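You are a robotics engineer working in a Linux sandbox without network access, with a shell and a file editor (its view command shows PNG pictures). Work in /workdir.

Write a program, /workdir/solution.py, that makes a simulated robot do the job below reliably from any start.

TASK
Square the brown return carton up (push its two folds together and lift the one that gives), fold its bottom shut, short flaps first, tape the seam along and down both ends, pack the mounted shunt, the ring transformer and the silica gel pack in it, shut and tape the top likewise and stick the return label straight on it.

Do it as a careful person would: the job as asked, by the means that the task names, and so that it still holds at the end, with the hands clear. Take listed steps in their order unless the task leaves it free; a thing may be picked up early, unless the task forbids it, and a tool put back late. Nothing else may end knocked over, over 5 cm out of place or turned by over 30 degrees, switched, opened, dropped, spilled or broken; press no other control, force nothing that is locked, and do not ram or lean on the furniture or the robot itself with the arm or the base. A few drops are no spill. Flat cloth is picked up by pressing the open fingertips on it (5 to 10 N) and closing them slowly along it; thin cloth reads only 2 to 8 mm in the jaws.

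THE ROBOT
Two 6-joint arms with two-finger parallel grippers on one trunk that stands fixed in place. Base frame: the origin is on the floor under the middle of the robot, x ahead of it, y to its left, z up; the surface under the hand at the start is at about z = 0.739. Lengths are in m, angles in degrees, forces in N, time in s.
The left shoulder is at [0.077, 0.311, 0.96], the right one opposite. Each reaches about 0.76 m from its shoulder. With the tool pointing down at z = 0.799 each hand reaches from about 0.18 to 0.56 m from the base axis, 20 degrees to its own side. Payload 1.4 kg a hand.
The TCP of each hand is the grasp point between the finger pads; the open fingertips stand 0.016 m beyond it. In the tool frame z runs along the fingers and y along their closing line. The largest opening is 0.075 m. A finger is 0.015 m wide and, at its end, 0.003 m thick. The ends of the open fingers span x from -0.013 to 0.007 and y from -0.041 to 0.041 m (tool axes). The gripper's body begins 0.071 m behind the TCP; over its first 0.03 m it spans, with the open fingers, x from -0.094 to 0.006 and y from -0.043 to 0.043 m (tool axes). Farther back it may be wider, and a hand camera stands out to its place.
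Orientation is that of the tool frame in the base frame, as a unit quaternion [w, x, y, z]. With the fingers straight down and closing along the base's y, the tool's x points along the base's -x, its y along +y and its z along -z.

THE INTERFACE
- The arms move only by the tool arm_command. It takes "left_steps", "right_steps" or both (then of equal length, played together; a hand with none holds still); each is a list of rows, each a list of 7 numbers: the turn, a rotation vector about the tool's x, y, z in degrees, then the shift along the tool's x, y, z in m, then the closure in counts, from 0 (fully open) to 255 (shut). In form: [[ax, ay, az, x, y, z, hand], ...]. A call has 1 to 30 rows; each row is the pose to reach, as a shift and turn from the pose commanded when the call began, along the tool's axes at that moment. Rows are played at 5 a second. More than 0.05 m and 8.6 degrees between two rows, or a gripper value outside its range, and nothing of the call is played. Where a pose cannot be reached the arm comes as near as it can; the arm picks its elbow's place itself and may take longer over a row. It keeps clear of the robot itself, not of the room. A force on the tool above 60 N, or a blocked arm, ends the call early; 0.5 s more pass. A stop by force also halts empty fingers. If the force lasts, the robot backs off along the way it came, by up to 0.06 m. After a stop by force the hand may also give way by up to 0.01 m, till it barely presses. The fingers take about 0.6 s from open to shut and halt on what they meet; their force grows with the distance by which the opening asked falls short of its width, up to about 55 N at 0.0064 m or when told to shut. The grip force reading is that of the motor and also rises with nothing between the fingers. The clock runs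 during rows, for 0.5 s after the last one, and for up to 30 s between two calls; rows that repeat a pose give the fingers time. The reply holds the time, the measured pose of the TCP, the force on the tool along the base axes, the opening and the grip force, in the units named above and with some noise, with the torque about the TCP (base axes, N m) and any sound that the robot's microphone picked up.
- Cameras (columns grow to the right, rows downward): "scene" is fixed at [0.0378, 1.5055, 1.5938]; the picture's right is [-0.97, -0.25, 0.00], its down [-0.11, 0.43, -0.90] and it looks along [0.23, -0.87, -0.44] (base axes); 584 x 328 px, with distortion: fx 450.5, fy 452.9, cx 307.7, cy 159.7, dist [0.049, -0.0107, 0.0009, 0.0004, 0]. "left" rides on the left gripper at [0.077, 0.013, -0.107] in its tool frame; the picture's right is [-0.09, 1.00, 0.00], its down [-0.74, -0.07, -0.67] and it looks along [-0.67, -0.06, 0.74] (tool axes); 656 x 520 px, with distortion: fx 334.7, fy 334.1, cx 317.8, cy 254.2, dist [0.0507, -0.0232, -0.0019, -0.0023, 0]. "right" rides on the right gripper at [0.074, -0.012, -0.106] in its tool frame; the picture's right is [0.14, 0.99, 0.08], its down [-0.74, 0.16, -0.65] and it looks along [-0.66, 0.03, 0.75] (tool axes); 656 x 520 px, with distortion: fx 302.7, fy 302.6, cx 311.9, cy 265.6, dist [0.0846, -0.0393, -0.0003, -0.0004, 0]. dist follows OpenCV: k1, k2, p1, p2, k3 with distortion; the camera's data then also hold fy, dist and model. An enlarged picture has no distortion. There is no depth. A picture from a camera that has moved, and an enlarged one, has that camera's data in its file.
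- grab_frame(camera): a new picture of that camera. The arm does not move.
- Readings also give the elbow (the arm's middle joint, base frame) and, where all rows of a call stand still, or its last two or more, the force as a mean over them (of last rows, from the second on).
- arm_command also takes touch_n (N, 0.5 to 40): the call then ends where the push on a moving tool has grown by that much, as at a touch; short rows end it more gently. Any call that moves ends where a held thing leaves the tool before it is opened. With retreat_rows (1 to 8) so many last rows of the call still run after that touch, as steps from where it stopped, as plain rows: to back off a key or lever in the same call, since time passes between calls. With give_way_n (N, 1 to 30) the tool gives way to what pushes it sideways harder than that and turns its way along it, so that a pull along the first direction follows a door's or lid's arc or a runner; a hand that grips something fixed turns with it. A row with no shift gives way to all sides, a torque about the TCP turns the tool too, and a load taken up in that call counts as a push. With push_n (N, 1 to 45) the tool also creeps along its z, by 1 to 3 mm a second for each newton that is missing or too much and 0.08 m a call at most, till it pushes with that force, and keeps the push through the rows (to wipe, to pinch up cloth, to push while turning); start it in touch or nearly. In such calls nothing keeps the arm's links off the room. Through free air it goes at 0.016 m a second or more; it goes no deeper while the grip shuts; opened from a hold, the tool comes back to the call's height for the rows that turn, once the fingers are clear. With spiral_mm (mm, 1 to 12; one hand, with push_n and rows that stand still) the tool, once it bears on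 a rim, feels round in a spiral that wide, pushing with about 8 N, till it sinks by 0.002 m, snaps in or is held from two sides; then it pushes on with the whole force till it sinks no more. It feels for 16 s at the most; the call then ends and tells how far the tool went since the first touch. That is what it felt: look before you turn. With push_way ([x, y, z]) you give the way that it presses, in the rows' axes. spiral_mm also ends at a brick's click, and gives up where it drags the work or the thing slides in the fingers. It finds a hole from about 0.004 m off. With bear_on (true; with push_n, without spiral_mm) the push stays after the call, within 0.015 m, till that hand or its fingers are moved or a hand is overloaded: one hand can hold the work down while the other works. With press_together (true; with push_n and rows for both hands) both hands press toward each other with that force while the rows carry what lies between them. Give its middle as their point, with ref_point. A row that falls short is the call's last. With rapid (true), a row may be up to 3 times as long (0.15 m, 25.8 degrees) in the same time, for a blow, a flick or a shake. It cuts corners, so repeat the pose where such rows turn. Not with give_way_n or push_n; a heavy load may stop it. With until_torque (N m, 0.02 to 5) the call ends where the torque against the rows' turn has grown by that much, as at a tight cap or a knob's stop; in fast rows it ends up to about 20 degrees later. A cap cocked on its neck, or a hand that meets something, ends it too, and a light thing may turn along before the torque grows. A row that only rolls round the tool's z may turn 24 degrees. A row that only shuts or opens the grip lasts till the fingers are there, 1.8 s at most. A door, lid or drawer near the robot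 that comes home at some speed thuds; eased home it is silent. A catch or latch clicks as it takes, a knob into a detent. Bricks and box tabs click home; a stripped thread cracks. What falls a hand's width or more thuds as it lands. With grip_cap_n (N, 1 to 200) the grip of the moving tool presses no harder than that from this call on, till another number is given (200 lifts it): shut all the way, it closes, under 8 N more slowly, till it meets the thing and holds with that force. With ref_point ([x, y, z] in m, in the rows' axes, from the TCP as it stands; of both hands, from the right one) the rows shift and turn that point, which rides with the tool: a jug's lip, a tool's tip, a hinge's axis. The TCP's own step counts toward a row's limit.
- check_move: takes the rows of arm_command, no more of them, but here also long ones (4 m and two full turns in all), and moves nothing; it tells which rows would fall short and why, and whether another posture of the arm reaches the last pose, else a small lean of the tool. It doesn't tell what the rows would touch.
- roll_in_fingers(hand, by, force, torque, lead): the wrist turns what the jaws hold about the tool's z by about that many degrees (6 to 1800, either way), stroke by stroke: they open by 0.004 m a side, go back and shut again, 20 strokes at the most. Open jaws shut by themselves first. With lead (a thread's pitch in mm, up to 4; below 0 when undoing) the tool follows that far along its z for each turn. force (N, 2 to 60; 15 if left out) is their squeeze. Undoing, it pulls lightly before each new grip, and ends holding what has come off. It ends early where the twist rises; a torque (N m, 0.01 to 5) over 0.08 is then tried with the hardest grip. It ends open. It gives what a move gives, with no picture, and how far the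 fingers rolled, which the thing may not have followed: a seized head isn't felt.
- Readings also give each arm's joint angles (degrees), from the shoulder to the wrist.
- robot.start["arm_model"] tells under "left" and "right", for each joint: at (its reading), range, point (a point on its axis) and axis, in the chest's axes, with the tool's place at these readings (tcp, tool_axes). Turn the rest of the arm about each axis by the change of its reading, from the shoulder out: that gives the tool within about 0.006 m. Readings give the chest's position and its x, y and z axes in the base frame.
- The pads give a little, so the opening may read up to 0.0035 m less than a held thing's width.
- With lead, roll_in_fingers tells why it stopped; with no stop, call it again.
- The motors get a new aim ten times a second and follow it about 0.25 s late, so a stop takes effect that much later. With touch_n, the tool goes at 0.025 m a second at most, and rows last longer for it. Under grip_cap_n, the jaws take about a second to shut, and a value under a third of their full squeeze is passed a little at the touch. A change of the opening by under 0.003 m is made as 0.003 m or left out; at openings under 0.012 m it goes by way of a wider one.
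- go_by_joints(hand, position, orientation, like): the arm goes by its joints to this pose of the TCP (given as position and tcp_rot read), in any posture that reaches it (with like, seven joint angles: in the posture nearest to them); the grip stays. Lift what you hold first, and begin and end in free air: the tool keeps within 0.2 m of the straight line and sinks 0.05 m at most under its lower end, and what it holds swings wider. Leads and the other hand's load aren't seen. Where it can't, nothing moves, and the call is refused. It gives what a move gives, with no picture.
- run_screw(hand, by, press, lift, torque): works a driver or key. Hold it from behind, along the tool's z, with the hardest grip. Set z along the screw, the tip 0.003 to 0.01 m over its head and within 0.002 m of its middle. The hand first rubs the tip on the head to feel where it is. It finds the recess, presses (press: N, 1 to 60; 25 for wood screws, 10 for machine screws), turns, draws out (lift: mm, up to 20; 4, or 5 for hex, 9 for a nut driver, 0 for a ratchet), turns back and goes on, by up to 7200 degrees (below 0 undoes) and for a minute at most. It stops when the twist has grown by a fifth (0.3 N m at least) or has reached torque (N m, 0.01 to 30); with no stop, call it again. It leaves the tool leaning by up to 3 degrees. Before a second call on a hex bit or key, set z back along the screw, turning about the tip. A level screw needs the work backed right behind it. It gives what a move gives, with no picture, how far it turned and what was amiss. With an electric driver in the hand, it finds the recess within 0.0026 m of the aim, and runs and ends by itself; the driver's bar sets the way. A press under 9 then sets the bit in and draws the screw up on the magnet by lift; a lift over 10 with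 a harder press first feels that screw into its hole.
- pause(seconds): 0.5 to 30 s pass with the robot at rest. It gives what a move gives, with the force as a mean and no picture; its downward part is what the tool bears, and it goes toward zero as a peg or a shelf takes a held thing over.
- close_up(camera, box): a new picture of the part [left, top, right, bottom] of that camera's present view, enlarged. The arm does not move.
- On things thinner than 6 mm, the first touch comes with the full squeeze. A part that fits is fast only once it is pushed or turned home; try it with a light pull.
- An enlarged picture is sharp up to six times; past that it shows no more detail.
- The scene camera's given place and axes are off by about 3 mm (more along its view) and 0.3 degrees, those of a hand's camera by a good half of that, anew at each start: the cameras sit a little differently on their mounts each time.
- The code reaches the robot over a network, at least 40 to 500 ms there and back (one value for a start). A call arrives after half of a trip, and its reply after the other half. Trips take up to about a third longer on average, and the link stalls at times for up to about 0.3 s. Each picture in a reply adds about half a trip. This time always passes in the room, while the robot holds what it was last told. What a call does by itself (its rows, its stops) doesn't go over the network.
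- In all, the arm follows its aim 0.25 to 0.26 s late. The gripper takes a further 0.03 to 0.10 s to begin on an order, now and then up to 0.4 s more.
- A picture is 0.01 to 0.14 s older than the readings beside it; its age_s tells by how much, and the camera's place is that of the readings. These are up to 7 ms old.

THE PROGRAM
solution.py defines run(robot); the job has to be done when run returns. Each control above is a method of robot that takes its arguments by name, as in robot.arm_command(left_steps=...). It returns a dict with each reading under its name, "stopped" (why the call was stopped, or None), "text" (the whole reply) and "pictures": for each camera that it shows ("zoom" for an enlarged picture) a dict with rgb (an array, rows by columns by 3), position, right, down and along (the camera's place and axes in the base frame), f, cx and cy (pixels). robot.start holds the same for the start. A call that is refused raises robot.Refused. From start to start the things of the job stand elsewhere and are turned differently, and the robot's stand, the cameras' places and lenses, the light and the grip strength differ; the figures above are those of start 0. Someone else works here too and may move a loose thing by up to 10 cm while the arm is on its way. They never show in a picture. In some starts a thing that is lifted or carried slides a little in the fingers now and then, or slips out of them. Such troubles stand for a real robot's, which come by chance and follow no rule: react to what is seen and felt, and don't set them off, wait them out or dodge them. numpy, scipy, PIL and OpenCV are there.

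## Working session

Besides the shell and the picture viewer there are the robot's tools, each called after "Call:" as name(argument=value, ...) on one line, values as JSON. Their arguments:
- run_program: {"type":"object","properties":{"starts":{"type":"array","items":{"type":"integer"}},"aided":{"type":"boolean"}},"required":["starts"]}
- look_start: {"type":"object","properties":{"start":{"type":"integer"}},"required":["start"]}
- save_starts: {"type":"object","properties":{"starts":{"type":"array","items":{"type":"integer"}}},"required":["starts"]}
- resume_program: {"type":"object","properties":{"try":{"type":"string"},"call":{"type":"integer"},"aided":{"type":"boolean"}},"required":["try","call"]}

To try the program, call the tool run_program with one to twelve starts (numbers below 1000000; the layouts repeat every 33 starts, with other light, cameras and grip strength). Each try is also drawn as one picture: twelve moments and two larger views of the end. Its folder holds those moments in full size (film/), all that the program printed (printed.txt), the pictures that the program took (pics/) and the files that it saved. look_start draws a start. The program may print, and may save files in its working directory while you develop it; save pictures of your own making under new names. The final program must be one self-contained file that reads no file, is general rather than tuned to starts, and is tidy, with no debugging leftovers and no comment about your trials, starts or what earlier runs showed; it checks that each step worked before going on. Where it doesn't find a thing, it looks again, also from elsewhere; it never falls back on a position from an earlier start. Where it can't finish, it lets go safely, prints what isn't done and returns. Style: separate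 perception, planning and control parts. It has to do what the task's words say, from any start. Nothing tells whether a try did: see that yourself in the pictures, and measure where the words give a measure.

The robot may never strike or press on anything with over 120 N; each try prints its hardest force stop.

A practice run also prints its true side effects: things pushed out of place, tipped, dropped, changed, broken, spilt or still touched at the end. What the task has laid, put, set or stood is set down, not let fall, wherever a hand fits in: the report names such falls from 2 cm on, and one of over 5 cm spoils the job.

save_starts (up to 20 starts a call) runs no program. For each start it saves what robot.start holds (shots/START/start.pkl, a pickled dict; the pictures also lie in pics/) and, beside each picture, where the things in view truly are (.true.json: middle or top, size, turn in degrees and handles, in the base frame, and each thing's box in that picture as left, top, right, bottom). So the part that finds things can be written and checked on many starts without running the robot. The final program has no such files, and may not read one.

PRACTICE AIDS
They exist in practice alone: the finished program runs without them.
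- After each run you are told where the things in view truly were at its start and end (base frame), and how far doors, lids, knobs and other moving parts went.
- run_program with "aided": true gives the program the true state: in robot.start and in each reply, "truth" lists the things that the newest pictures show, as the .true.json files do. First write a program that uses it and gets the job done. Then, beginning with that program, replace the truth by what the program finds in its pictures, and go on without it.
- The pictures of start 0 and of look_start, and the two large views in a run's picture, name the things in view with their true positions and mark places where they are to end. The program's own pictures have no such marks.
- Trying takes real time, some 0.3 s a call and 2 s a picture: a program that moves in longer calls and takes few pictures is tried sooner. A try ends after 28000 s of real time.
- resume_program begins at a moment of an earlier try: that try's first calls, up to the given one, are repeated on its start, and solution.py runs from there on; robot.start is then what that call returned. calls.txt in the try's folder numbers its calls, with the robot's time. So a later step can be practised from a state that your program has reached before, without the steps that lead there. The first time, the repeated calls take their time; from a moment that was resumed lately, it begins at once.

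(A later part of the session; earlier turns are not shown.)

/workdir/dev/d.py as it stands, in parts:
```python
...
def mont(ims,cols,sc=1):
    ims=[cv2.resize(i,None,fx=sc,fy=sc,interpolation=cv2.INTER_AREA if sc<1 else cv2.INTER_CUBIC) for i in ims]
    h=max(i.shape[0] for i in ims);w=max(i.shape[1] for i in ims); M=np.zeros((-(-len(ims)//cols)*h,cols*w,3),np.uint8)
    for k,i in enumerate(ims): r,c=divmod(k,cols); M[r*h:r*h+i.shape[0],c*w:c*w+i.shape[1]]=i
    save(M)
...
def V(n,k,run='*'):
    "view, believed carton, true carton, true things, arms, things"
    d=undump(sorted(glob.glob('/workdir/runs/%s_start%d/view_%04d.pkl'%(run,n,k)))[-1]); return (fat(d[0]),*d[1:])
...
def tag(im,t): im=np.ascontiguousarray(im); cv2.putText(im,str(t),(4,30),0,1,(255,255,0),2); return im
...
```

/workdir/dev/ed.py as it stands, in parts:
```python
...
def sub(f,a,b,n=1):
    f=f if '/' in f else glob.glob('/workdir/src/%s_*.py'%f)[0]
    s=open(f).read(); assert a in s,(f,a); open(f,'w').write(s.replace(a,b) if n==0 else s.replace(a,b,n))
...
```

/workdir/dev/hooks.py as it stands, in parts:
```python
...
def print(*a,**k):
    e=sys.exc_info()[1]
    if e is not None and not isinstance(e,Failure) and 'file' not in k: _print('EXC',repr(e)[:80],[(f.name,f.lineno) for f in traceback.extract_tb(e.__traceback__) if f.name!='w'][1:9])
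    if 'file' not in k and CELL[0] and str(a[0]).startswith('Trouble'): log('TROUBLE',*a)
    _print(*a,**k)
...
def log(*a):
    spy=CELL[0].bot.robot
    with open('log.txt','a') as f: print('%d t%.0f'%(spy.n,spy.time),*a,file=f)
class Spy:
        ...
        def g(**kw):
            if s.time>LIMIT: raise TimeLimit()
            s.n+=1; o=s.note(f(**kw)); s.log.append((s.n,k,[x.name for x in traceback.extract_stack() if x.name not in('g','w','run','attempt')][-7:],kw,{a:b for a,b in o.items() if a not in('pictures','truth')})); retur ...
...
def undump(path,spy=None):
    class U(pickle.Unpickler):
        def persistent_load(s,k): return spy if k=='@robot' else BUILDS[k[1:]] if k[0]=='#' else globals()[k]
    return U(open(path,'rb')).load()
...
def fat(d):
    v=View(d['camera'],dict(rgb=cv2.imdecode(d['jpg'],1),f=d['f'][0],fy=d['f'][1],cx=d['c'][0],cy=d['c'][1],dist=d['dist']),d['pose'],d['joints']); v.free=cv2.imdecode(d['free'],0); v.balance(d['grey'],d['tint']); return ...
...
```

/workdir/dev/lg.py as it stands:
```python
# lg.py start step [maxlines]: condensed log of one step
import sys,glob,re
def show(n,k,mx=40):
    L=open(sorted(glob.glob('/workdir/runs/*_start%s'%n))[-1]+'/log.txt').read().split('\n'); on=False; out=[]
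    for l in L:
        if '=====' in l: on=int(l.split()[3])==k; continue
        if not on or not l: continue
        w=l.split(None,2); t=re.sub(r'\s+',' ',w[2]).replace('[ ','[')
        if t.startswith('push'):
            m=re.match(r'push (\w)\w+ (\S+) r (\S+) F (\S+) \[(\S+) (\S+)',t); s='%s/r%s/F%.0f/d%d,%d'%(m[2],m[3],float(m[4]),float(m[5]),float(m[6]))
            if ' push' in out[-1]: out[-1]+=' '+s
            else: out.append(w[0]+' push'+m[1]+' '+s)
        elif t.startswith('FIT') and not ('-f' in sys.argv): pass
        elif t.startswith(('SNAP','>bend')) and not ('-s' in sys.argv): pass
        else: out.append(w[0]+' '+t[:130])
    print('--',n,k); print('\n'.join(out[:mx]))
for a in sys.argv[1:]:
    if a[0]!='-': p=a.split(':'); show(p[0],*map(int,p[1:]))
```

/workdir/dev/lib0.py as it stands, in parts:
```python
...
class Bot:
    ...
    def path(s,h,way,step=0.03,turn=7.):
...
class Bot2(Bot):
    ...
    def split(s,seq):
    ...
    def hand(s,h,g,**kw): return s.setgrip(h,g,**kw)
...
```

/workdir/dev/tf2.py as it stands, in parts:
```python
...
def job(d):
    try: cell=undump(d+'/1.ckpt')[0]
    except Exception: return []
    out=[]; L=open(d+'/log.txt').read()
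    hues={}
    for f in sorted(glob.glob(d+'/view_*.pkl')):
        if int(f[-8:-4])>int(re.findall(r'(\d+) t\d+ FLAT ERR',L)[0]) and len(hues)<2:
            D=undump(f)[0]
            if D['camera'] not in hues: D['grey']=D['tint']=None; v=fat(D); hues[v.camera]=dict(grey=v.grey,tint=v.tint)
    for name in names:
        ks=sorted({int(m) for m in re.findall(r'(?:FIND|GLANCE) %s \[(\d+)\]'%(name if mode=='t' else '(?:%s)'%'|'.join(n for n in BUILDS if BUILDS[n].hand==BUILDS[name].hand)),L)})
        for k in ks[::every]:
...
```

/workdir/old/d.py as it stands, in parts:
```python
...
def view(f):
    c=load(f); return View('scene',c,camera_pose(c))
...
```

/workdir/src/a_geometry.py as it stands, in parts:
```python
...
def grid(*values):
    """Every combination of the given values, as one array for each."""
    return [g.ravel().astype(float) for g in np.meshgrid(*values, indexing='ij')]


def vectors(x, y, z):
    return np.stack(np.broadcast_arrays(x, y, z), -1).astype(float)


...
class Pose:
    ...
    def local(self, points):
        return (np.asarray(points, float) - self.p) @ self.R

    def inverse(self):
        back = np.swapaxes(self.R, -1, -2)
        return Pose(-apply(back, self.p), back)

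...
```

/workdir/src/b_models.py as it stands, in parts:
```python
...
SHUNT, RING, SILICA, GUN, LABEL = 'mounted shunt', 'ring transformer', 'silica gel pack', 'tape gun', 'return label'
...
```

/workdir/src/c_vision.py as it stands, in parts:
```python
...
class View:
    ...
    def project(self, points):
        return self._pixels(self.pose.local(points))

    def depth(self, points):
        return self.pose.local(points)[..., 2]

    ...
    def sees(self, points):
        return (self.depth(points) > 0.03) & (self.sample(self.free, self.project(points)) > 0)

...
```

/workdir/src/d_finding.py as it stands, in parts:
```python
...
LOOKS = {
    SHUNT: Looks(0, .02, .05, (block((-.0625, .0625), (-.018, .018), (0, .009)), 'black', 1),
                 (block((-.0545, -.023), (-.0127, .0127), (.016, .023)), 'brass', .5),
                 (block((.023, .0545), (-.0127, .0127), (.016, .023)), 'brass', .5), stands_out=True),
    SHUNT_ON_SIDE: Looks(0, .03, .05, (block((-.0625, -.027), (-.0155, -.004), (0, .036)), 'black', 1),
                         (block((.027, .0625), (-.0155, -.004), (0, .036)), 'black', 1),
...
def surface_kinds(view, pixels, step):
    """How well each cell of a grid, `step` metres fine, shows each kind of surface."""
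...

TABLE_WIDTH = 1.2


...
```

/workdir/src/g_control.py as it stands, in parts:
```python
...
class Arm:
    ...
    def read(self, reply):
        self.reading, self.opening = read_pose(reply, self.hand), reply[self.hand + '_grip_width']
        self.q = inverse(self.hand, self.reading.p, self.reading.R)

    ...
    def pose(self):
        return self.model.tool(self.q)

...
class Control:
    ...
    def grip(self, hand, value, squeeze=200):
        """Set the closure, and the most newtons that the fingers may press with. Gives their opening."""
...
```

```bash
cd /workdir; sed -n '/^class Carton/,/^class Build/p' src/b_models.py; sed -n '/^class View/,/^def visible_rims/p' src/c_vision.py; cat dev/hooks.py dev/e1.py dev/d.py
```

```text
class Carton:
    """The pose of the carton's front wall, how far its walls are opened, and the angles of its flaps."""

    def __init__(self, pose, opening=2.0, flaps=np.zeros(8)):
        self.pose, self.opening, self.flaps = pose, opening, np.array(flaps, float)
        self.panels = carton_panels(opening, flaps).at(pose)
        self.middle = self.panels.C[:4].mean(0)
        self.upper_end = None if abs(pose.R[2, 1]) < 0.7 else int(pose.R[2, 1] > 0)

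    def moved(self, motion):
        return Carton(motion * self.pose, self.opening, self.flaps)

    def slide(self, place, turn):
        """The level motion that turns the carton and brings its middle over a place."""
        return Pose().turned(rot(Z, turn), self.middle) + (place - self.middle) * [1, 1, 0]

    def resting(self, table):
        return self.moved(Pose((table - self.panels.corners()[..., 2].min()) * Z))

    def toppled(self, table):
        """The same fallen on each of four sides."""
        level = min(self.pose.R.T, key=lambda axis: abs(axis[2]))
        return [self.moved(Pose().turned(rot(rot(Z, yaw) @ level, 90), self.middle)).resting(table)
                for yaw in range(0, 360, 90)]

    def can_shear(self):
        return self.opening > 20 and self.flaps[0] < 75

    def sheared(self, opening):
        other = Carton(self.pose, opening, self.flaps)
        return other.moved(other.slide(self.middle, 0.0))

    def squared(self, side):
        """The same with its walls square and this one in its place."""
        square = Carton(self.pose, 90, self.flaps)
        return square.moved(Pose(self.panels.C[side] - square.panels.C[side]))

    def folded(self, sides, angle):
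        """The same with these flaps of the upper end at another angle."""
        flaps = self.flaps.copy()
        flaps[4 * self.upper_end + np.array(sides)] = angle
        return Carton(self.pose, self.opening, flaps)

    def upper_flaps(self):
        return self.flaps[4 * self.upper_end:][:4]

    def standing_sides(self):
        return [side for side in (0, 2) if self.upper_flaps()[side] < 30]

    def outward(self, side):
        return -self.panels.R[side, :, 2]

    def side(self, way, among=range(4)):
        return max(among, key=lambda k: self.outward(k) @ way)

    def lid(self, yaw):
        """The middle of the upper end, with x along the seam as near as possible to a heading."""
        x = self.pose.R[:, 0] * np.sign(cosd(heading(self.pose.R[:, 0]) - yaw))
        return Pose(self.middle + HALF_HEIGHT[0] * Z, frame(Z, x=x))


SHUNT, RING, SILICA, GUN, LABEL = 'mounted shunt', 'ring transformer', 'silica gel pack', 'tape gun', 'return label'
GOODS = (SHUNT, RING, SILICA)
ROLLER = np.array([.1415, -.0505, 0])


def ring_of_balls(x, y, z, radius, ball):
    return [[x + radius * cosd(a), y + radius * sind(a), z, ball] for a in range(0, 360, 60)]


class Build:
class View:
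    """A picture with its camera. `free` marks the pixels that the robot does not hide."""

    def __init__(self, camera, picture, pose, joints=None):
        self.camera, self.rgb, self.pose, self.joints = camera, picture['rgb'], pose, joints
        self.f = np.array([picture['f'], picture.get('fy', picture['f'])])
        self.c = np.array([picture['cx'], picture['cy']])
        self.dist = np.array(picture.get('dist', np.zeros(5)), float)
        self.free = np.ones(self.rgb.shape[:2], np.uint8)
        self.grey = self.tint = self.card = None

    def _raw_colour(self):
        """Brightness, red against green and green against blue, as logarithms, and how overexposed each pixel is."""
        log = np.log(cv2.GaussianBlur(self.rgb.astype(np.float32), (0, 0), 0.8) + 6)
        glare = np.float32(ramp(self.rgb.max(2), 244.0, 252) * ramp(self.rgb.min(2), 185.0, 215))
        return np.dstack([log[..., :2].mean(2), log[..., 0] - log[..., 1], log[..., 1] - log[..., 2]]), glare

    @property
    @functools.lru_cache(maxsize=4)
    def colour(self):
        """The colours of the balanced picture, with the cast restored where glare has bleached it."""
        colour, glare = self._raw_colour()
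        bleached = np.clip(self.grey - colour[..., 1:], np.minimum(self.grey, 0), np.maximum(self.grey, 0))
        colour[..., 1:] += glare[..., None] * bleached
        return colour

    def _pixels(self, d):
        z = np.maximum(d[..., 2], 1e-3)
        x, y = np.clip(d[..., 0] / z, -3, 3), np.clip(d[..., 1] / z, -3, 3)
        k1, k2, p1, p2, k3 = self.dist
        r2 = np.minimum(x * x + y * y, 2.2)
        k = 1 + r2 * (k1 + r2 * (k2 + r2 * k3))
        return self.c + self.f * np.stack([x * k + 2 * p1 * x * y + p2 * (r2 + 2 * x * x),
                                           y * k + p1 * (r2 + 2 * y * y) + 2 * p2 * x * y], -1)

    def project(self, points):
        return self._pixels(self.pose.local(points))

    def depth(self, points):
        return self.pose.local(points)[..., 2]

    def rays(self, pixels):
        pixels = np.asarray(pixels, float)
        d = np.concatenate([(pixels - self.c) / self.f, np.ones(pixels.shape[:-1] + (1,))], -1)
        for _ in range(4):
            d[..., :2] += (pixels - self._pixels(d)) / self.f
        return d @ self.pose.R.T

    def on_plane(self, pixels, height):
        d = self.rays(pixels)
        return self.pose.p + d * ((height - self.pose.p[2]) / np.minimum(d[..., 2], -1e-3))[..., None]

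    def hide(self, points, grow=4):
        """Mark the convex hull of these points as hidden."""
        points = points[self.depth(points) > 0.01]
        if len(points) > 2:
            hull = cv2.convexHull(self.project(points).astype(np.int32))
            cv2.fillConvexPoly(self.free, hull, 0)
            cv2.polylines(self.free, [hull], True, 0, 2 * grow)

    def hide_balls(self, centres, radii):
        for pixel, depth, radius in zip(self.project(centres), self.depth(centres), radii):
            if depth > radius:
                cv2.circle(self.free, tuple(int(c) for c in pixel), int(self.f[0] * (radius + 0.008) / depth), 0, -1)

    @staticmethod
    def sample(image, pixels):
        shape = pixels.shape[:-1]
        grid = pixels.reshape(-1, shape[-1], 2).astype(np.float32)
        values = cv2.remap(image, grid[..., 0], grid[..., 1], cv2.INTER_LINEAR, borderMode=cv2.BORDER_CONSTANT)
        return values.reshape(shape + image.shape[2:])

    def sees(self, points):
        return (self.depth(points) > 0.03) & (self.sample(self.free, self.project(points)) > 0)

    def balance(self, grey=None, tint=None):
        """Find the hue of the table and of the card, unless they are given, and how like card each pixel is."""
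        colour, glare = self._raw_colour()
        colours = colour[(self.free > 0) & (glare == 0)][::7]
        hues = colours[colours[:, 0] > np.percentile(colours[:, 0], 35), 1:]
        if grey is None:
            plain = hues[hues.sum(1) < np.percentile(hues.sum(1), 20) + 0.25]
            counts, a, b = np.histogram2d(*plain.T, bins=30, range=[[-.25, .2], [-.15, .3]])
            i, j = np.unravel_index(cv2.GaussianBlur(counts, (0, 0), 1.5).argmax(), counts.shape)
            grey = np.array([a[i], b[j]]) + 0.0075
        if tint is None:
            brown = hues[np.all((hues - grey > [.1, .15]) & (hues - grey < [.3, .45]), 1)] - grey
            tint = np.median(brown, 0) if len(brown) > 100 else np.array([.19, .29])
        self.grey, self.tint = grey, tint
        hue = self.colour[..., 1:] - grey
        along, off = hue @ tint / (tint @ tint), np.abs(hue @ [tint[1], -tint[0]]) / norm(tint)
        self.card = (ramp(along, .4, .7) * ramp(along, 1.9, 1.6) * ramp(off, .16, .1)).astype(np.float32)


def ramp(value, zero, one):
    return np.clip((value - zero) / (one - zero), 0, 1)


AGAINST_ROOM, AGAINST_CUT, AGAINST_CARD = range(3)


def visible_rims(view, panels, spacing=7):


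# ---- dev hooks
import pickle, io, os, time, traceback, sys
np.set_printoptions(precision=3,suppress=True,linewidth=190,legacy="1.25")
DRY=__name__=='sol'; CELL=[None]; RESUME={}; STOP_AFTER=99; LIMIT=1e9; SNAP=set(); TRIES=None; KEEP=[]
_print=print
def print(*a,**k):
    e=sys.exc_info()[1]
    if e is not None and not isinstance(e,Failure) and 'file' not in k: _print('EXC',repr(e)[:80],[(f.name,f.lineno) for f in traceback.extract_tb(e.__traceback__) if f.name!='w'][1:9])
    if 'file' not in k and CELL[0] and str(a[0]).startswith('Trouble'): log('TROUBLE',*a)
    _print(*a,**k)
class TimeLimit(BaseException): pass
def log(*a):
    spy=CELL[0].bot.robot
    with open('log.txt','a') as f: print('%d t%.0f'%(spy.n,spy.time),*a,file=f)
class Spy:
    def __init__(s,robot):
        s.r=robot; s.start=robot.start; s.Refused=robot.Refused; s.truth={}; s.fresh={}; s.n=0; s.log=[]; s.time=0; s.said={}; s.note(robot.start)
        s.scene=robot.start.get('pictures',{}).get('scene')
    def note(s,o):
        if o.get('truth') is not None and o.get('pictures'):
            s.fresh={t['name'].replace('brown return carton ',''):dict(t,n=s.n) for t in o['truth']}; s.truth.update(s.fresh)
        s.time=o.get('time',s.time)
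        if not s.n: return o
        for k in o:
            if k not in('text','pictures','truth','stopped') and not k.startswith(('left_','right_','chest','time','arm_model','taken')) and 'allow a turn' not in k and 'of its own' not in k and 'stopped in row' not in k and 'stops so far' not in k: log('NOTE',k[:100],str(o[k])[:120])
        if o.get('stopped'): log('STOP',o['stopped'][:150])
        return o
    def __getattr__(s,k):
        f=getattr(s.r,k)
        def g(**kw):
            if s.time>LIMIT: raise TimeLimit()
            s.n+=1; o=s.note(f(**kw)); s.log.append((s.n,k,[x.name for x in traceback.extract_stack() if x.name not in('g','w','run','attempt')][-7:],kw,{a:b for a,b in o.items() if a not in('pictures','truth')})); return o
        return g
class _P(pickle.Pickler):
    def persistent_id(s,o):
        if isinstance(o,Spy): return '@robot'
        if isinstance(o,Build): return '#'+[k for k,b in BUILDS.items() if b is o][0]
        if isinstance(o,type) and globals().get(o.__name__) is o and o.__module__==Spy.__module__: return o.__name__
def dump(o,name):
    with open(name,'wb') as f: _P(f).dump(o)
def undump(path,spy=None):
    class U(pickle.Unpickler):
        def persistent_load(s,k): return spy if k=='@robot' else BUILDS[k[1:]] if k[0]=='#' else globals()[k]
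    return U(open(path,'rb')).load()
def checkpoint(cell,k):
    spy=cell.bot.robot; cell.bot.pause(0.5); dump((cell,k,spy.truth,spy.n,spy.scene),'%d.ckpt'%k)
    pickle.dump(spy.log,open('log.pkl','wb'))
    with open('ckpts.txt','a') as f: print(k,spy.n,spy.time,*cell.bot['left'].q,*cell.bot['right'].q,file=f)
PANEL_NAMES=['brown return carton','right wall','back wall','left wall']+[w+' '+e+' flap' for e in('bottom','top') for w in('front','right','back','left')]
TRUE_NAME={GUN:'red tape gun'}
def true_carton(cell,since=0):
    spy=cell.bot.robot; F={k:t for k,t in spy.truth.items() if t['n']>=since}
    ks=[i for i,k in enumerate(PANEL_NAMES) if k in F]
    if len(ks)<3: return None
    op=[F[k]['now'] if k!='back wall' else 180-F[k]['now'] for k in PANEL_NAMES[1:4] if k in F]; op=op[0] if op else spy.truth['left wall']['now']
    fl=np.array([spy.truth.get(k,{}).get('now',0.) for k in PANEL_NAMES[4:]]); A=carton_panels(op,fl).C[ks]; B=np.array([F[PANEL_NAMES[i]]['centre'] for i in ks])
    R=Rotation.align_vectors(B-B.mean(0),A-A.mean(0))[0].as_matrix()
    return Carton(getattr(cell,'gauge',Pose())*Pose(B.mean(0)-R@A.mean(0),R),op,fl)
def true_thing(cell,name,since=0):
    T=cell.bot.robot.truth.get(TRUE_NAME.get(name,name))
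    if not T or T['n']<since: return None
    P=getattr(cell,'gauge',Pose())*Pose(T['centre'],rot(Z,T['yaw']))
    return P*Pose(-.008*Y) if name==RING else P
def cs(c): return '%s yaw %.0f up %s op %.0f fl %s'%(c.middle.round(3),heading(c.pose.R[:,0]),c.upper_end,c.opening,c.flaps.round().astype(int))
def cerr(c,t): return 'no truth' if t is None else 'ERR %s r %s op %.1f fl %s'%(((c.middle-t.middle)*1e3).round().astype(int),turn_vector(c.pose.R@t.pose.R.T).round(1),c.opening-t.opening,(c.flaps-t.flaps).round().astype(int))
def terr(cell,name,pose,since):
    t=true_thing(cell,name,since); return 'no truth' if t is None else 'ERR %s %.1f'%(((pose.p-t.p)*1e3).round()[:2],wrap(heading(pose.R[:,0])-heading(t.R[:,0]),180 if name in(SHUNT,SILICA) else 360))
def slim(v): return dict(camera=v.camera,jpg=cv2.imencode('.png',v.rgb)[1],f=v.f,c=v.c,dist=v.dist,pose=v.pose,free=cv2.imencode('.png',v.free)[1],grey=v.grey,tint=v.tint,joints=v.joints)
def fat(d):
    v=View(d['camera'],dict(rgb=cv2.imdecode(d['jpg'],1),f=d['f'][0],fy=d['f'][1],cx=d['c'][0],cy=d['c'][1],dist=d['dist']),d['pose'],d['joints']); v.free=cv2.imdecode(d['free'],0); v.balance(d['grey'],d['tint']); return v
def snap(tag,at=None,r=.25,cam='scene'):
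    cell=CELL[0]; spy=cell.bot.robot
    if DRY: return
    if cam=='scene':
        c=spy.scene; v=View('scene',c,camera_pose(c)); p=cell.carton.middle+.03*Z if at is None else at; H,W=c['rgb'].shape[:2]
        u,w=v.project(p); k=min(W/2-1,(H/2-1)/.7,c['f']/v.depth(p)*r); u=np.clip(u,k,W-1-k); w=np.clip(w,k*.7,H-1-k*.7)
        o=spy.close_up(camera='scene',box=[int(a) for a in(u-k,w-k*.7,u+k,w+k*.7)])['pictures']['zoom']
    else: o=spy.grab_frame(camera=cam)['pictures'][cam]
    cv2.imwrite('snap_%04d_%s.jpg'%(spy.n,tag),o['rgb'][...,::-1]); t=true_carton(cell,spy.n); log('SNAP',tag,cs(t) if t else '')
def spy_on(owner,name,after=None,before=None):
    f=owner[name] if isinstance(owner,dict) else getattr(owner,name)
    def w(*a,**k):
        n=CELL[0].bot.robot.n+1
        if before: before(*a,**k)
        try: r=f(*a,**k)
        except Failure as e: log('FAIL',name,e); raise
        if after: after(r,n,*a,**k)
        if name in SNAP: snap(name)
        return r
    if isinstance(owner,dict): owner[name]=w
    else: setattr(owner,name,w)
def exerted(self):
    """The force that the joints' springs put on the working point."""
    per_newton = self.twist(np.tile(self.q, (3, 1)), np.eye(3), self.point).T
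    wound = self.told_joints() - self.q + JOINT_BIAS - self.twist(self.q, self.weight * Z, self.middle)
    band = friction_band(self.q)
    return np.linalg.lstsq(per_newton / band[:, None], wound / band - self.drag, rcond=None)[0]
_read=Arm.read
def _read2(s,reply):
    before=getattr(s,'q',None); _read(s,reply); s.felt=np.array(reply[s.hand+'_force'])
    s.drag=np.zeros(6) if before is None else np.where(np.abs(s.q-before)>.3,np.sign(s.q-before),s.drag)
Arm.read=_read2; Arm.exerted=exerted
def install():
    G=globals()
    def looked(v,n,bot,cam,box=None):
        v.n=n
        if not DRY: dump((slim(v),CELL[0].carton,true_carton(CELL[0],n),{k:true_thing(CELL[0],k,n) for k in BUILDS},{h:(bot[h].pose,bot[h].opening) for h in HANDS},CELL[0].things),'view_%04d.pkl'%n)
    spy_on(Control,'look',looked)
    def gauge(r,n,cell,*a):
        cell.gauge=Pose(); t=true_carton(cell)
        if t: cell.gauge=cell.carton.pose*t.pose.inverse()
        log('CAL',len(cell.bot.calibration.sightings),cerr(cell.carton,t))
    if not DRY: spy_on(Workcell,'calibrate',gauge)
    spy_on(Workcell,'lay_out',lambda r,n,c,d,h,l:log('DESK',d.p,heading(d.R[:,0]),h,'leaflet',l.p))
    spy_on(G,'find_flat_carton',lambda r,n,*a:log('FLAT',r and cerr(Carton(r),true_carton(CELL[0]))))
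    spy_on(G,'fit_carton',lambda r,n,views,*a,**k:log('FIT',[v.n for v in views],'%.2f/%d'%(r[1].share,r[1].count),cerr(r[0],true_carton(CELL[0],views[0].n))))
    spy_on(Workcell,'see_carton',lambda r,n,c,*a,**k:log('CARTON',cs(c.carton)))
    def sighted(tag,name,s,views): log(tag,name,[v.n for v in views[-2:]],s and '%s %.0f m %.2f v %.2f s %.2f %s'%(s.pose.p[:2],heading(s.pose.R[:,0]),s.match,s.visible,s.scale,terr(CELL[0],name,s.pose,0)))
    spy_on(G,'find_thing',lambda r,n,name,views,*a:name==FLAT or sighted('FIND',{PACKED_SHUNT:SHUNT,STUCK_LABEL:LABEL}.get(name,name),r,views))
    spy_on(G,'confirm_thing',lambda r,n,t,v:sighted('GLANCE',t.name,r,[v]))
    spy_on(G,'taped_share',lambda r,n,*a:log('TAPED',r))
    spy_on(Control,'grip',lambda r,n,b,h,v,*a:v==SHUT and r>.001 and log('GRIP',h,r))
    spy_on(G,'best_of',lambda r,n,p,what:log('PLAN',what,r[0].margins[0].round(),[x for x in r[1:] if isinstance(x,str)]))
    spy_on(G,'best_pair',lambda r,n,o,*a:log('PAIR',traceback.extract_stack()[-3].name,*[o[h].margins[r[h]].round() for h in HANDS]))
    spy_on(G,'plan_parking',lambda r,n,c,t,*a:log('PARK',t.name,r[1].p[:2],round(heading(r[1].R[:,0]))))
    def descent(r,n,c,h,pose,w):
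        f=carton_floor(c); t=[t for t in c.things.values() if t.grip is not None][0]; P=pose*t.grip.inverse(); b=t.balls(); ce,ra=arm_balls(c.bot[h].model,c.bot[h].model.joints(r),gripper_balls(w))
        log('PACK',f.local(P.p)*1e3,'z',pose.R[:,2]@f.R,'tilt %.0f beside %.0f'%(np.degrees(np.arccos(min(1,P.R[2,2]))),1e3*min(1,(c.contents().distance(P(b[:,:3]))-b[:,3]).min())),'gaps',(1e3*(carton_walls(c).distance(ce)-ra).min(1)).round(),'m %.0f'%joint_margin(c.bot[h].model.joints(r)).min())
    spy_on(G,'plan_descent',descent)
    spy_on(G,'plan_flat_place',lambda r,n,c:log('FLATPLACE',c.carton.pose.p[:2],round(heading(c.carton.pose.R[:,0])),r.pose.p[:2],round(heading(r.pose.R[:,0]))))
    if not DRY: spy_on(Push,'read',lambda r,n,p,arm,d:log(' push',arm.hand,'%.0f r %.0f F %.1f'%(r[0],r[1]*1e3,norm(arm.force)),np.round(np.multiply(d,1e3))))
    def rolled(r,n,t,*a,**k): arm=t.bot['right']; log(' roll',a[:3],(t.seam.local(arm.pose(arm.point))*1e3).round(),(arm.exerted()@t.seam.R).round(1))
    if not DRY: spy_on(Taping,'roll',rolled)
    def went(r,n,b,h,*a,**k):
        if any(f.name=='height_at' for f in traceback.extract_stack()): log(' pin',(CELL[0].carton.pose.local(b[h].pose(TIP))*1e3).round(1))
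    spy_on(Control,'weigh',lambda r,n,b,h:log('WEIGHT %.1f left %.0f'%(b[h].weight,1e3*(b[h].goal.p[2]-b[h].pose.p[2]))))
    spy_on(Control,'go',went); spy_on(G,'pull',lambda r,n,c,t,h:log(' pulled',r,'hook',h))
    for name in 'pick put pull drag_carton open_walls lead_by_flaps tip_over bend hold_shut steady set_down let_go press_label pinch approach'.split():
        spy_on(G,name,before=None if name in('pinch','approach') else lambda *a,name=name,**k:log('>'+name,*[x.name if isinstance(x,Thing) else x for x in a if isinstance(x,(str,Thing))]))
    for name in('up_the_wall','along_the_seam','down_the_wall','cut'): spy_on(Taping,name)
def run(robot):
    spy=Spy(robot); first=0; t0=time.time(); cell=None; loose=False
    if robot.start['time']>1:
        q=np.concatenate([inverse(h,read_pose(robot.start,h).p,read_pose(robot.start,h).R) for h in HANDS]); import glob
        c=[(norm(np.array(l.split()[3:],float)-q)+abs(float(l.split()[2])-robot.start['time'])/50,f[:-9]+l.split()[0]+'.ckpt') for f in sorted(glob.glob('/workdir/runs/*/ckpts.txt')) for l in open(f)]
        if RESUME: c=[(9,RESUME['ckpt'])]
        cell,first,truth,spy.n,spy.scene=undump(min(c)[1],spy); spy.truth={**truth,**spy.truth}; cell.bot._take(robot.start); print('RESUME',min(c)); loose=min(c)[0]>.5
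    CELL[0]=cell=cell or Workcell(spy); install(); extra(cell)
    try:
        if loose:
            for h,a in cell.bot.arms.items(): a.halt(read_pose(robot.start,h)); a.grip=closure(a.opening)
            RESUME.get('fix',lambda c:0)(cell); look_anew(cell)
        for k in range(first,min(len(STEPS),STOP_AFTER+1)):
            log('=====',k,STEPS[k][0])
            if not attempt(cell,*STEPS[k]):
                print('FAILED',k,STEPS[k][0]); attempt(cell,'let go',let_go)
                if k not in(6,7,8,12): break
            checkpoint(cell,k+1)
        else: print('DONE')
    except (Exception,TimeLimit) as e:
        print('ERROR',repr(e),[(f.name,f.lineno) for f in traceback.extract_tb(e.__traceback__) if f.name!='w'][1:9])
    print('real %.0f cpu %.0f'%(time.time()-t0,time.process_time())); pickle.dump(spy.log,open('log.pkl','wb'))
def extra(cell): pass
Thing.face=property(lambda s:s.__dict__.get("face",s.name),lambda s,v:s.__dict__.__setitem__("face",v))



LIMIT=4200; STOP_AFTER=int(os.environ.get('STOP',99))
SNAP={'down_the_wall'}
def extra(cell):
    def held(tag):
        def f(r,n,*a,**k):
            for t in cell.things.values():
                if t.grip is not None and not DRY:
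                    v=cell.bot.look(t.hand); P=true_thing(cell,t.name,v.n); E=cell.bot[t.hand].pose*t.grip.inverse()
                    log('HELD',tag,t.name,P and (E.local(P.p)*1e3).round())
        return f
    spy_on(globals(),'hold_shut',lambda *a:cell.bot.look('left')); spy_on(Taping,'cut',held('cut'))
import sys,glob,json,pickle,time
from PIL import Image
exec(''.join(open(f).read() for f in sorted(glob.glob('/workdir/src/*.py'))))
exec(open('/workdir/dev/hooks.py').read())
def loadpic(f):
    c=json.load(open(f[:-4]+'.json')); c['rgb']=np.array(Image.open(f).convert('RGB')); return c
def save(im,f='/workdir/dev/m.png'): Image.fromarray(im).save(f)
def truth(n):
    T={}
    for f in glob.glob(f'/workdir/shots/{n}/pics/*.true.json'):
        d=json.load(open(f)); d=d.get('things',d) if isinstance(d,dict) else d
        for t in d: T[t['name'].replace('brown return carton ','')]=t
    return T
def mont(ims,cols,sc=1):
    ims=[cv2.resize(i,None,fx=sc,fy=sc,interpolation=cv2.INTER_AREA if sc<1 else cv2.INTER_CUBIC) for i in ims]
    h=max(i.shape[0] for i in ims);w=max(i.shape[1] for i in ims); M=np.zeros((-(-len(ims)//cols)*h,cols*w,3),np.uint8)
    for k,i in enumerate(ims): r,c=divmod(k,cols); M[r*h:r*h+i.shape[0],c*w:c*w+i.shape[1]]=i
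    save(M)
def start_views(n):
    class R: start=pickle.load(open(f'/workdir/shots/{n}/start.pkl','rb'))
    b=Control(R); return b,{c:b.view(c,R.start['pictures'][c]) for c in('scene','left','right')}
def rd(n,run='*'): return sorted(glob.glob('/workdir/runs/%s_start%d'%(run,n)))[-1]
def V(n,k,run='*'):
    "view, believed carton, true carton, true things, arms, things"
    d=undump(sorted(glob.glob('/workdir/runs/%s_start%d/view_%04d.pkl'%(run,n,k)))[-1]); return (fat(d[0]),*d[1:])
def draw(im,v,boxes,col=(0,255,0)):
    for c in boxes.corners():
        if v.depth(c).min()>.02:
            p=v.project(c).astype(int)
            for i,j in itertools.combinations(range(8),2):
                if bin(i^j).count('1')==1 and (i&1 or boxes.H[:,2].max()>.003): cv2.line(im,tuple(map(int,p[i])),tuple(map(int,p[j])),col,1)
    return im
def tag(im,t): im=np.ascontiguousarray(im); cv2.putText(im,str(t),(4,30),0,1,(255,255,0),2); return im
def calls(n,a,b,run='*'):
    for k,st,kw,o in [(l[0],l[2],l[3],l[4]) for l in pickle.load(open(rd(n,run)+'/log.pkl','rb')) if a<=l[0]<=b and 'left_position' in l[4]]:
        print(k,[s for s in st if s not in('_play','move','go','<lambda>')][-1],*['%s %s F%s w%.0f'%(h[0].upper() if h+'_steps' in kw else h[0],(np.array(o[h+'_position'])*1e3).round().astype(int),np.round(o[h+'_force']).astype(int),o[h+'_grip_width']*1e3) for h in HANDS],o.get('heard',''))
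def tolds(n,run='*'):
    "call -> (told poses, reply)"
    T={}; out={}
    for k,f,st,kw,o in pickle.load(open(rd(n,run)+'/log.pkl','rb')):
        if f=='go_by_joints': w,x,y,z=kw['orientation']; T[kw['hand']]=Pose(kw['position'],Rotation.from_quat([x,y,z,w]).as_matrix())
        rows={h:Pose.row([T[h]*Pose(r[3:6],turn_matrix(r[:3])) for r in kw[h+'_steps']]) for h in T if h+'_steps' in kw}
        T.update({h:r[-1] for h,r in rows.items()}); out[k]=(dict(T),o,rows)
    return out
Arm.shortfalls=[]
```

```bash
cd /workdir; grep -h "HELD cut" runs/08[246]_*/log.txt | head -5; grep -H "HELD cut" runs/08[46]_*/log.txt | sed 's/runs\///; s/\/log.txt//' | awk '{print $1, $7,$8,$9,$10}' | tr '\n' ';'; cat dev/v.py; sed -n '/^def gun_at/,/^def plan_steady/p' src/f_plans.py; sed -n '/def view(/,/def anchor/p' src/g_control.py | head -60
```

```text
388 t869 HELD cut tape gun [ 5. -2. -1.]
778 t1689 HELD cut tape gun [ 1. -2.  1.]
328 t816 HELD cut tape gun [ 1. -4.  4.]
757 t1810 HELD cut tape gun [ 1. -3.  2.]
372 t865 HELD cut tape gun [ 2. -1.  4.]
084_start264:371 [ 6. -0. 2.];084_start264:754 [ 3. -0. 1.];084_start265:357 [ 3. -4. 2.];084_start265:739 [ 4. -4. 3.];084_start266:379 [ 2. -5. 5.];084_start266:771 [ 4. -5. 2.];084_start267:375 [ 3. -4. 3.];084_start267:725 [ 4. -3. 4.];084_start268:344 [-0. -1. 4.] ;084_start268:714 [-1. -1. 2.] ;084_start269:399 [ 1. -4. 2.];084_start269:768 [ 2. -4. 4.];084_start270:380 [ 2. -2. 3.];084_start270:762 [ 3. -2. 3.];084_start271:412 [ 4. -4. 4.];084_start271:882 [ 6. -3. 1.];084_start272:406 [ 0. -5. -0.];084_start272:776 [ 1. -2. 0.];084_start273:393 [ 1. -1. 6.];084_start273:830 [ 2. -1. 5.];084_start274:401 [ 1. -1. 4.];084_start274:763 [ 4. -1. 3.];086_start275:384 [-1. -5. 2.] ;086_start275:751 [ 5. -5. 4.];086_start276:381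 [ 2. -5. 3.];086_start276:754 [ 1. -4. 3.];086_start277:511 [ 2. -5. 6.];086_start277:886 [ 2. -5. 3.];086_start278:406 [ 1. -1. -0.];086_start278:761 [ 2. -0. 1.];086_start279:390 [ 0. -3. 3.];086_start279:759 [ 2. -3. 3.];086_start280:362 [ 3. -4. 8.];086_start280:730 [ 5. -4. -0.];086_start282:350 [ 1. -6. 4.];086_start282:685 [ 4. -6. 3.];086_start283:357 [ 1. -1. 4.];086_start283:736 [ 3. -0. 3.];086_start284:389 [-0. -3. -1.] ;086_start284:755 [ 5. -3. -5.];086_start284:842 [ 4. -3. 0.];086_start285:346 [ 4. -3. 5.];086_start285:728 [ 5. -3. 1.];086_start290:382 [ 2. -2. 1.];086_start290:811 [68. 1. 15.] ;# v.py start cols scale calls...  (views of the newest run; prefix s = snap)
exec(open('/workdir/dev/d.py').read())
ims=[]; n=int(sys.argv[1])
for a in sys.argv[4:]:
    if ':' in a: n,a=a.split(':'); n=int(n)
    if a[0]=='s':
        for f in sorted(glob.glob(rd(n)+'/snap_*%s*.jpg'%a[1:])): im=np.array(Image.open(f)); ims.append(tag(cv2.resize(im,(656,int(656*im.shape[0]/im.shape[1]))),f.split('snap_')[1][:-4]))
    else:
        v,c,*_=V(n,int(a.rstrip('c'))); im=v.rgb.copy()
        if a[-1]=='c': draw(im,v,c.panels)
        h,w=im.shape[:2]; an=np.degrees(np.arctan2(v.pose.R[2,0],-v.pose.R[2,1])); ims.append(tag(cv2.warpAffine(im,cv2.getRotationMatrix2D((w/2,h/2),180*(abs(an)>90),1),(w,h)),'%d:%s'%(n,a)))
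mont(ims,int(sys.argv[2]),float(sys.argv[3]))
def gun_at(x, z, tilt):
    """The gun in the seam's frame with its roller at a point; at tilt 0 its nose points down."""
    return Pose([x, 0, z], rot(Y, float(tilt)) @ np.column_stack([-Z, -X, Y])) * Pose(-ROLLER)


FAR_TILT, TAPE_DOWN = 48, 0.046


def taping_scores(grips):
    """The gun is held with the hand's camera toward its nose and the fingers leaning a little that way."""
    lean = np.degrees(np.arcsin(grips.held.R[:, 0, 2]))
    fit = (grips.askew == 0) & (grips.held.R[:, 0, 0] > 0) & (np.abs(lean - 10) < 6)
    return np.where(fit, 5 - np.abs(lean - 10) / 8, -np.inf)


def plan_steady(cell, seam, grip, force):
```

```bash
cd /workdir; python3 dev/lg.py 290:11:60
```

```text
-- 290 11
737 >pick tape gun
740 GLANCE tape gun [740] [0.343 -0.302] -180 m 0.96 v 0.72 s 1.00 ERR [-4. -2.] 0.4
743 GRIP right 0.0219
745 >hold_shut
745 PLAN hold the flaps down [50. 39. inf] []
759 roll (-0.143, -0.046, 0) [-151. -7. -37.] [-0.8 0.5 -5.2]
760 roll (-0.125, -0.046, 0) [-118. -5. -36.] [2.9 0.3 -6.8]
761 roll (-0.125, -0.046, 0) [-121. -5. -38.] [2.9 1.7 -8.5]
762 NOTE heard rip
762 roll (-0.125, -0.046, 0) [-120. -5. -38.] [4.3 1.7 -8.7]
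765 roll (-0.125, -0.014, 0) [-116. 4. -15.] [7.1 1.4 0.6]
766 roll (-0.126, -0.014, 0) [-124. 2. -14.] [0.5 -0.2 -0.7]
767 roll (-0.132, 0.018, 0) [-130. 1. 19.] [-0.2 -0.5 -0.5]
770 roll (-0.1, 0.016, 0) [-118. -2. 19.] [3. 1.2 0.9]
771 roll (-0.1, 0.011, 0) [-119. 8. 7.] [3.4 2. 0.2]
772 roll (-0.1, 0.011, 0) [-118. 11. 5.] [3.9 2.3 0.5]
773 roll (-0.1, 0.011, 0) [-119. 13. 2.] [4. 2.3 -0.1]
774 roll (-0.04, 0.011, 0) [-107. 24. -15.] [8.6 3.9 2.6]
774 PAIR plan_steady [28. 34. 12.] [14. 19. inf]
781 roll (0.06, 0.011, 20) [67. 32. -41.] [0.7 -1. -5.4]
782 NOTE heard snap
784 roll (0.096, 0.011, 20) [96. 33. -41.] [0.8 -1.1 -4.2]
784 >steady
791 roll (0.096, 0.012, 20) [87. 13. -24.] [0.4 -2.6 0.7]
792 roll (0.11, 0.022, 48) [105. 3. 22.] [0.3 -0.6 0.6]
793 roll (0.136, 0.018, 48) [126. 3. 22.] [1.9 0.7 0.4]
796 roll (0.132, -0.016, 48) [127. -1. -9.] [1.6 -0.9 -1.8]
797 roll (0.125, -0.016, 48) [89. 15. -17.] [-1. -0.1 0.3]
798 roll (0.125, -0.016, 48) [86. 23. -22.] [0.6 1.5 1.9]
799 roll (0.125, -0.016, 48) [75. 30. -17.] [0.2 0.1 1.9]
802 roll (0.125, -0.046, 48) [57. 24. -42.] [0.2 -0.3 -0. ]
804 roll (0.125, -0.046, 41) [47. 24. -43.] [-0.5 0. 0.2]
805 roll (0.125, -0.046, 36) [43. 19. -39.] [-2.3 -1.7 -1.4]
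806 roll (0.125, -0.046, 31) [35. 13. -36.] [-0.6 -0.4 -0.8]
807 roll (0.125, -0.046, 26) [30. 3. -32.] [-2.1 -2. -3. ]
808 roll (0.125, -0.046, 21) [24. -6. -29.] [-1.6 -1.7 -2.8]
809 roll (0.125, -0.046, 36) [122. -35. -33.] [0.2 -2.4 -4.8]
810 roll (0.15, -0.05, 40) [149. -36. -36.] [0.9 -1. -4.4]
811 HELD cut tape gun [68. 1. 15.]
813 PARK tape gun [0.354 -0.301] 180
813 >put tape gun
816 >set_down tape gun
832 FAIL see_carton the carton was not found
832 TROUBLE Trouble while trying to tape the top: the carton was not found.
832 >let_go
845 FAIL see_carton the carton was not found
845 TROUBLE Trouble while trying to tape the top: the carton was not found.
845 >let_go
861 FAIL see_carton the carton was not found
861 TROUBLE Trouble while trying to tape the top: the carton was not found.
861 >let_go
862 FAIL see_carton the left camera cannot get a view
862 TROUBLE Trouble while trying to tape the top: the left camera cannot get a view.
862 >let_go
863 FAIL see_carton the left camera cannot get a view
863 TROUBLE Trouble while trying to tape the top: the left camera cannot get a view.
863 >let_go
864 FAIL see_carton the left camera cannot get a view
864 TROUBLE Trouble while trying to tape the top: the left camera cannot get a view.
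864 >let_go
```

```bash
cd /workdir; cat > dev/tgun0.py <<'EOF'
exec(open('/workdir/dev/d.py').read())
ims=[]
for n,k in ((290,382),(290,811),(284,755),(280,362)):
    v,c,tc,tt,arms,things=V(n,k,'086'); g=things[GUN]; P=arms['right'][0]*g.grip.inverse()
    im=v.rgb.copy()
    for pts,kind,_ in LOOKS[GUN].parts:
        w=P(pts); w=w[v.depth(w)>0.01]
        cv2.polylines(im,[cv2.convexHull(v.project(w).astype(np.int32))],True,(0,255,0),1)
    im[v.free==0]=im[v.free==0]//2
    print(n,k,P.local(v.pose.p), g.grip.p)
    ims.append(tag(im,'%d:%d'%(n,k)))
mont(ims,2,1)
EOF
python3 dev/tgun0.py; grep -n "def look" -A22 src/g_control.py
```

```text
290 382 [ 0.007 -0.012  0.126] [-0.051 -0.018  0.006]
290 811 [ 0.008 -0.012  0.126] [-0.051 -0.018  0.006]
284 755 [ 0.007 -0.017  0.122] [-0.051 -0.018  0.006]
280 362 [ 0.012 -0.008  0.132] [-0.051 -0.018  0.006]
249:    def look(self, hand):
250-        """A new picture from a hand's camera, with the robot's own parts marked as hidden."""
251-        arm, picture = self[hand], self.robot.grab_frame(camera=hand)['pictures'][hand]
252-        tool = camera_pose(picture) * arm.model.mount.inverse()
253-        joints = inverse(hand, tool.p, tool.R)
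254-        view = View(hand, picture, self.calibration.camera(hand, joints), joints)
255-        for hull in gripper_hulls(arm.opening):
256-            view.hide(arm.model.tool(joints)(hull))
257-        view.hide_balls(*self[OTHER[hand]].balls())
258-        view.balance(*self.hues.get(hand, ()))
259-        return view
260-
261-
```

View /workdir/dev/m.png

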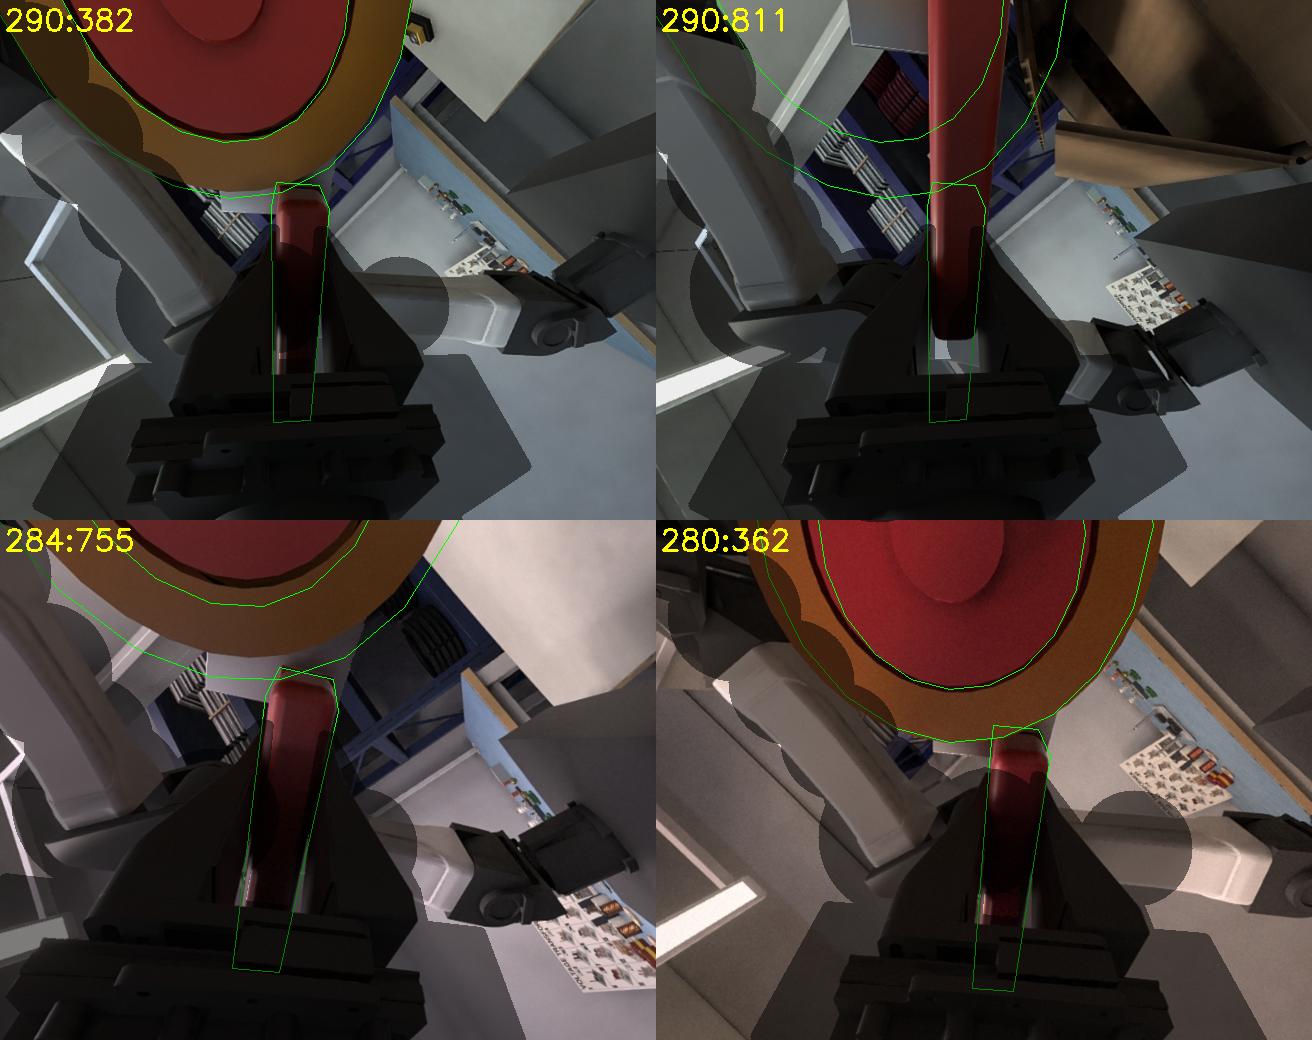

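```bash
cd /workdir; cat dev/ed.py; cat > /tmp/e.py <<'EOF'
exec(open('/workdir/dev/ed.py').read())
sub('d','''TABLE_WIDTH = 1.2
''','''def gun_slide(view, pose):
    """How far the gun has slid along its handle from a pose in the hand. Handle and hub are red, the roll is not."""
    x, y = grid(np.arange(-0.12, 0.07, 0.002), np.arange(-0.026, 0.045, 0.003))
    radius, slides = np.hypot(x - .034, y - .008), np.arange(-0.02, 0.07, 0.001)
    expected = np.select([radius < .036, radius < .054, (x < -.026) & (y < -.008)], [1, -1, 1])
    points = pose(vectors(x + slides[:, None], y, 0.026))
    red = surface_kinds(view, view.project(points), 0.003)['red']
    return slides[np.argmax((red - 0.5) * view.sees(points) @ expected - 100 * np.abs(slides))]


TABLE_WIDTH = 1.2
''')
EOF
python3 /tmp/e.py; cat > dev/tgun.py <<'EOF'
exec(open('/workdir/dev/d.py').read())
import re
out=[]
for d in sorted(glob.glob('/workdir/runs/0[78]*_start*')):
    if not os.path.exists(d+'/log.txt'): continue
    for l in open(d+'/log.txt'):
        if 'HELD cut' in l:
            k=int(l.split()[0])
            try: D=undump(d+'/view_%04d.pkl'%k)
            except Exception as e: continue
            v=fat(D[0]); g=D[5][GUN]; P=D[4]['right'][0]*g.grip.inverse(); T=D[3][GUN]
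            s=gun_slide(v,P); out.append((d[-12:],k,s*1e3,(P.local(T.p)*1e3).round() if T else np.full(3,np.nan)))
s=np.array([o[2] for o in out]); t=np.array([o[3][0] for o in out])
print(len(out),np.percentile(s,[0,5,25,50,75,95,100]),np.nanpercentile(s-t,[0,5,25,50,75,95,100]))
for o in out:
    if abs(o[2])>6 or abs(o[2]-o[3][0])>5: print(o)
EOF
time python3 dev/tgun.py
```

```text
import glob
def sub(f,a,b,n=1):
    f=f if '/' in f else glob.glob('/workdir/src/%s_*.py'%f)[0]
    s=open(f).read(); assert a in s,(f,a); open(f,'w').write(s.replace(a,b) if n==0 else s.replace(a,b,n))
def redef(f,name,new):
    "replace a def/class (top level or method) by name"
    import re
    f=glob.glob('/workdir/src/%s_*.py'%f)[0]; L=open(f).read().split('\n')
    i=[k for k,l in enumerate(L) if re.match(r'\s*(def|class) %s\b'%name,l)]; assert len(i)==1,(name,i); i=i[0]
    ind=len(L[i])-len(L[i].lstrip()); j=i+1
    while j<len(L) and (not L[j].strip() or len(L[j])-len(L[j].lstrip())>ind): j+=1
    if new.strip():
        while not L[j-1].strip(): j-=1
    open(f,'w').write('\n'.join(L[:i]+(new.strip('\n').split('\n') if new.strip() else [])+L[j:]))
142 [-14.  -3.  -1.   0.   1.   4.  60.] [-20.  -5.  -3.  -2.  -1.   0.   5.]
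('071_start139', 363, 8.000000000000025, array([ 8., -3.,  2.]))
('071_start142', 341, 1.734723475976807e-14, array([ 6., -6.,  5.]))
('071_start142', 507, 1.734723475976807e-14, array([ 7., -6.,  4.]))
('071_start142', 887, -13.999999999999995, array([ 6., -5.,  4.]))
('076_start162', 388, 9.000000000000025, array([ 4., -3., -6.]))
('086_start290', 811, 60.000000000000064, array([68.,  1., 15.]))
real	0m12.192s
user	0m11.860s
sys	0m0.440s
```

```bash
cd /workdir; sed -i 's/for n,k in .*/for n,k,r in ((142,887,"071"),(142,507,"071"),(162,388,"076"),(139,363,"071")):/; s/V(n,k,.086.)/V(n,k,r)/; s/mont(ims,2,1)/mont(ims,4,.5)/' dev/tgun0.py; python3 dev/tgun0.py
```

```text
142 887 [ 0.013 -0.012  0.124] [-0.051 -0.018  0.006]
142 507 [ 0.013 -0.012  0.123] [-0.051 -0.018  0.006]
162 388 [ 0.015 -0.008  0.13 ] [-0.051 -0.018  0.006]
139 363 [ 0.005 -0.005  0.125] [-0.051 -0.018  0.006]
```

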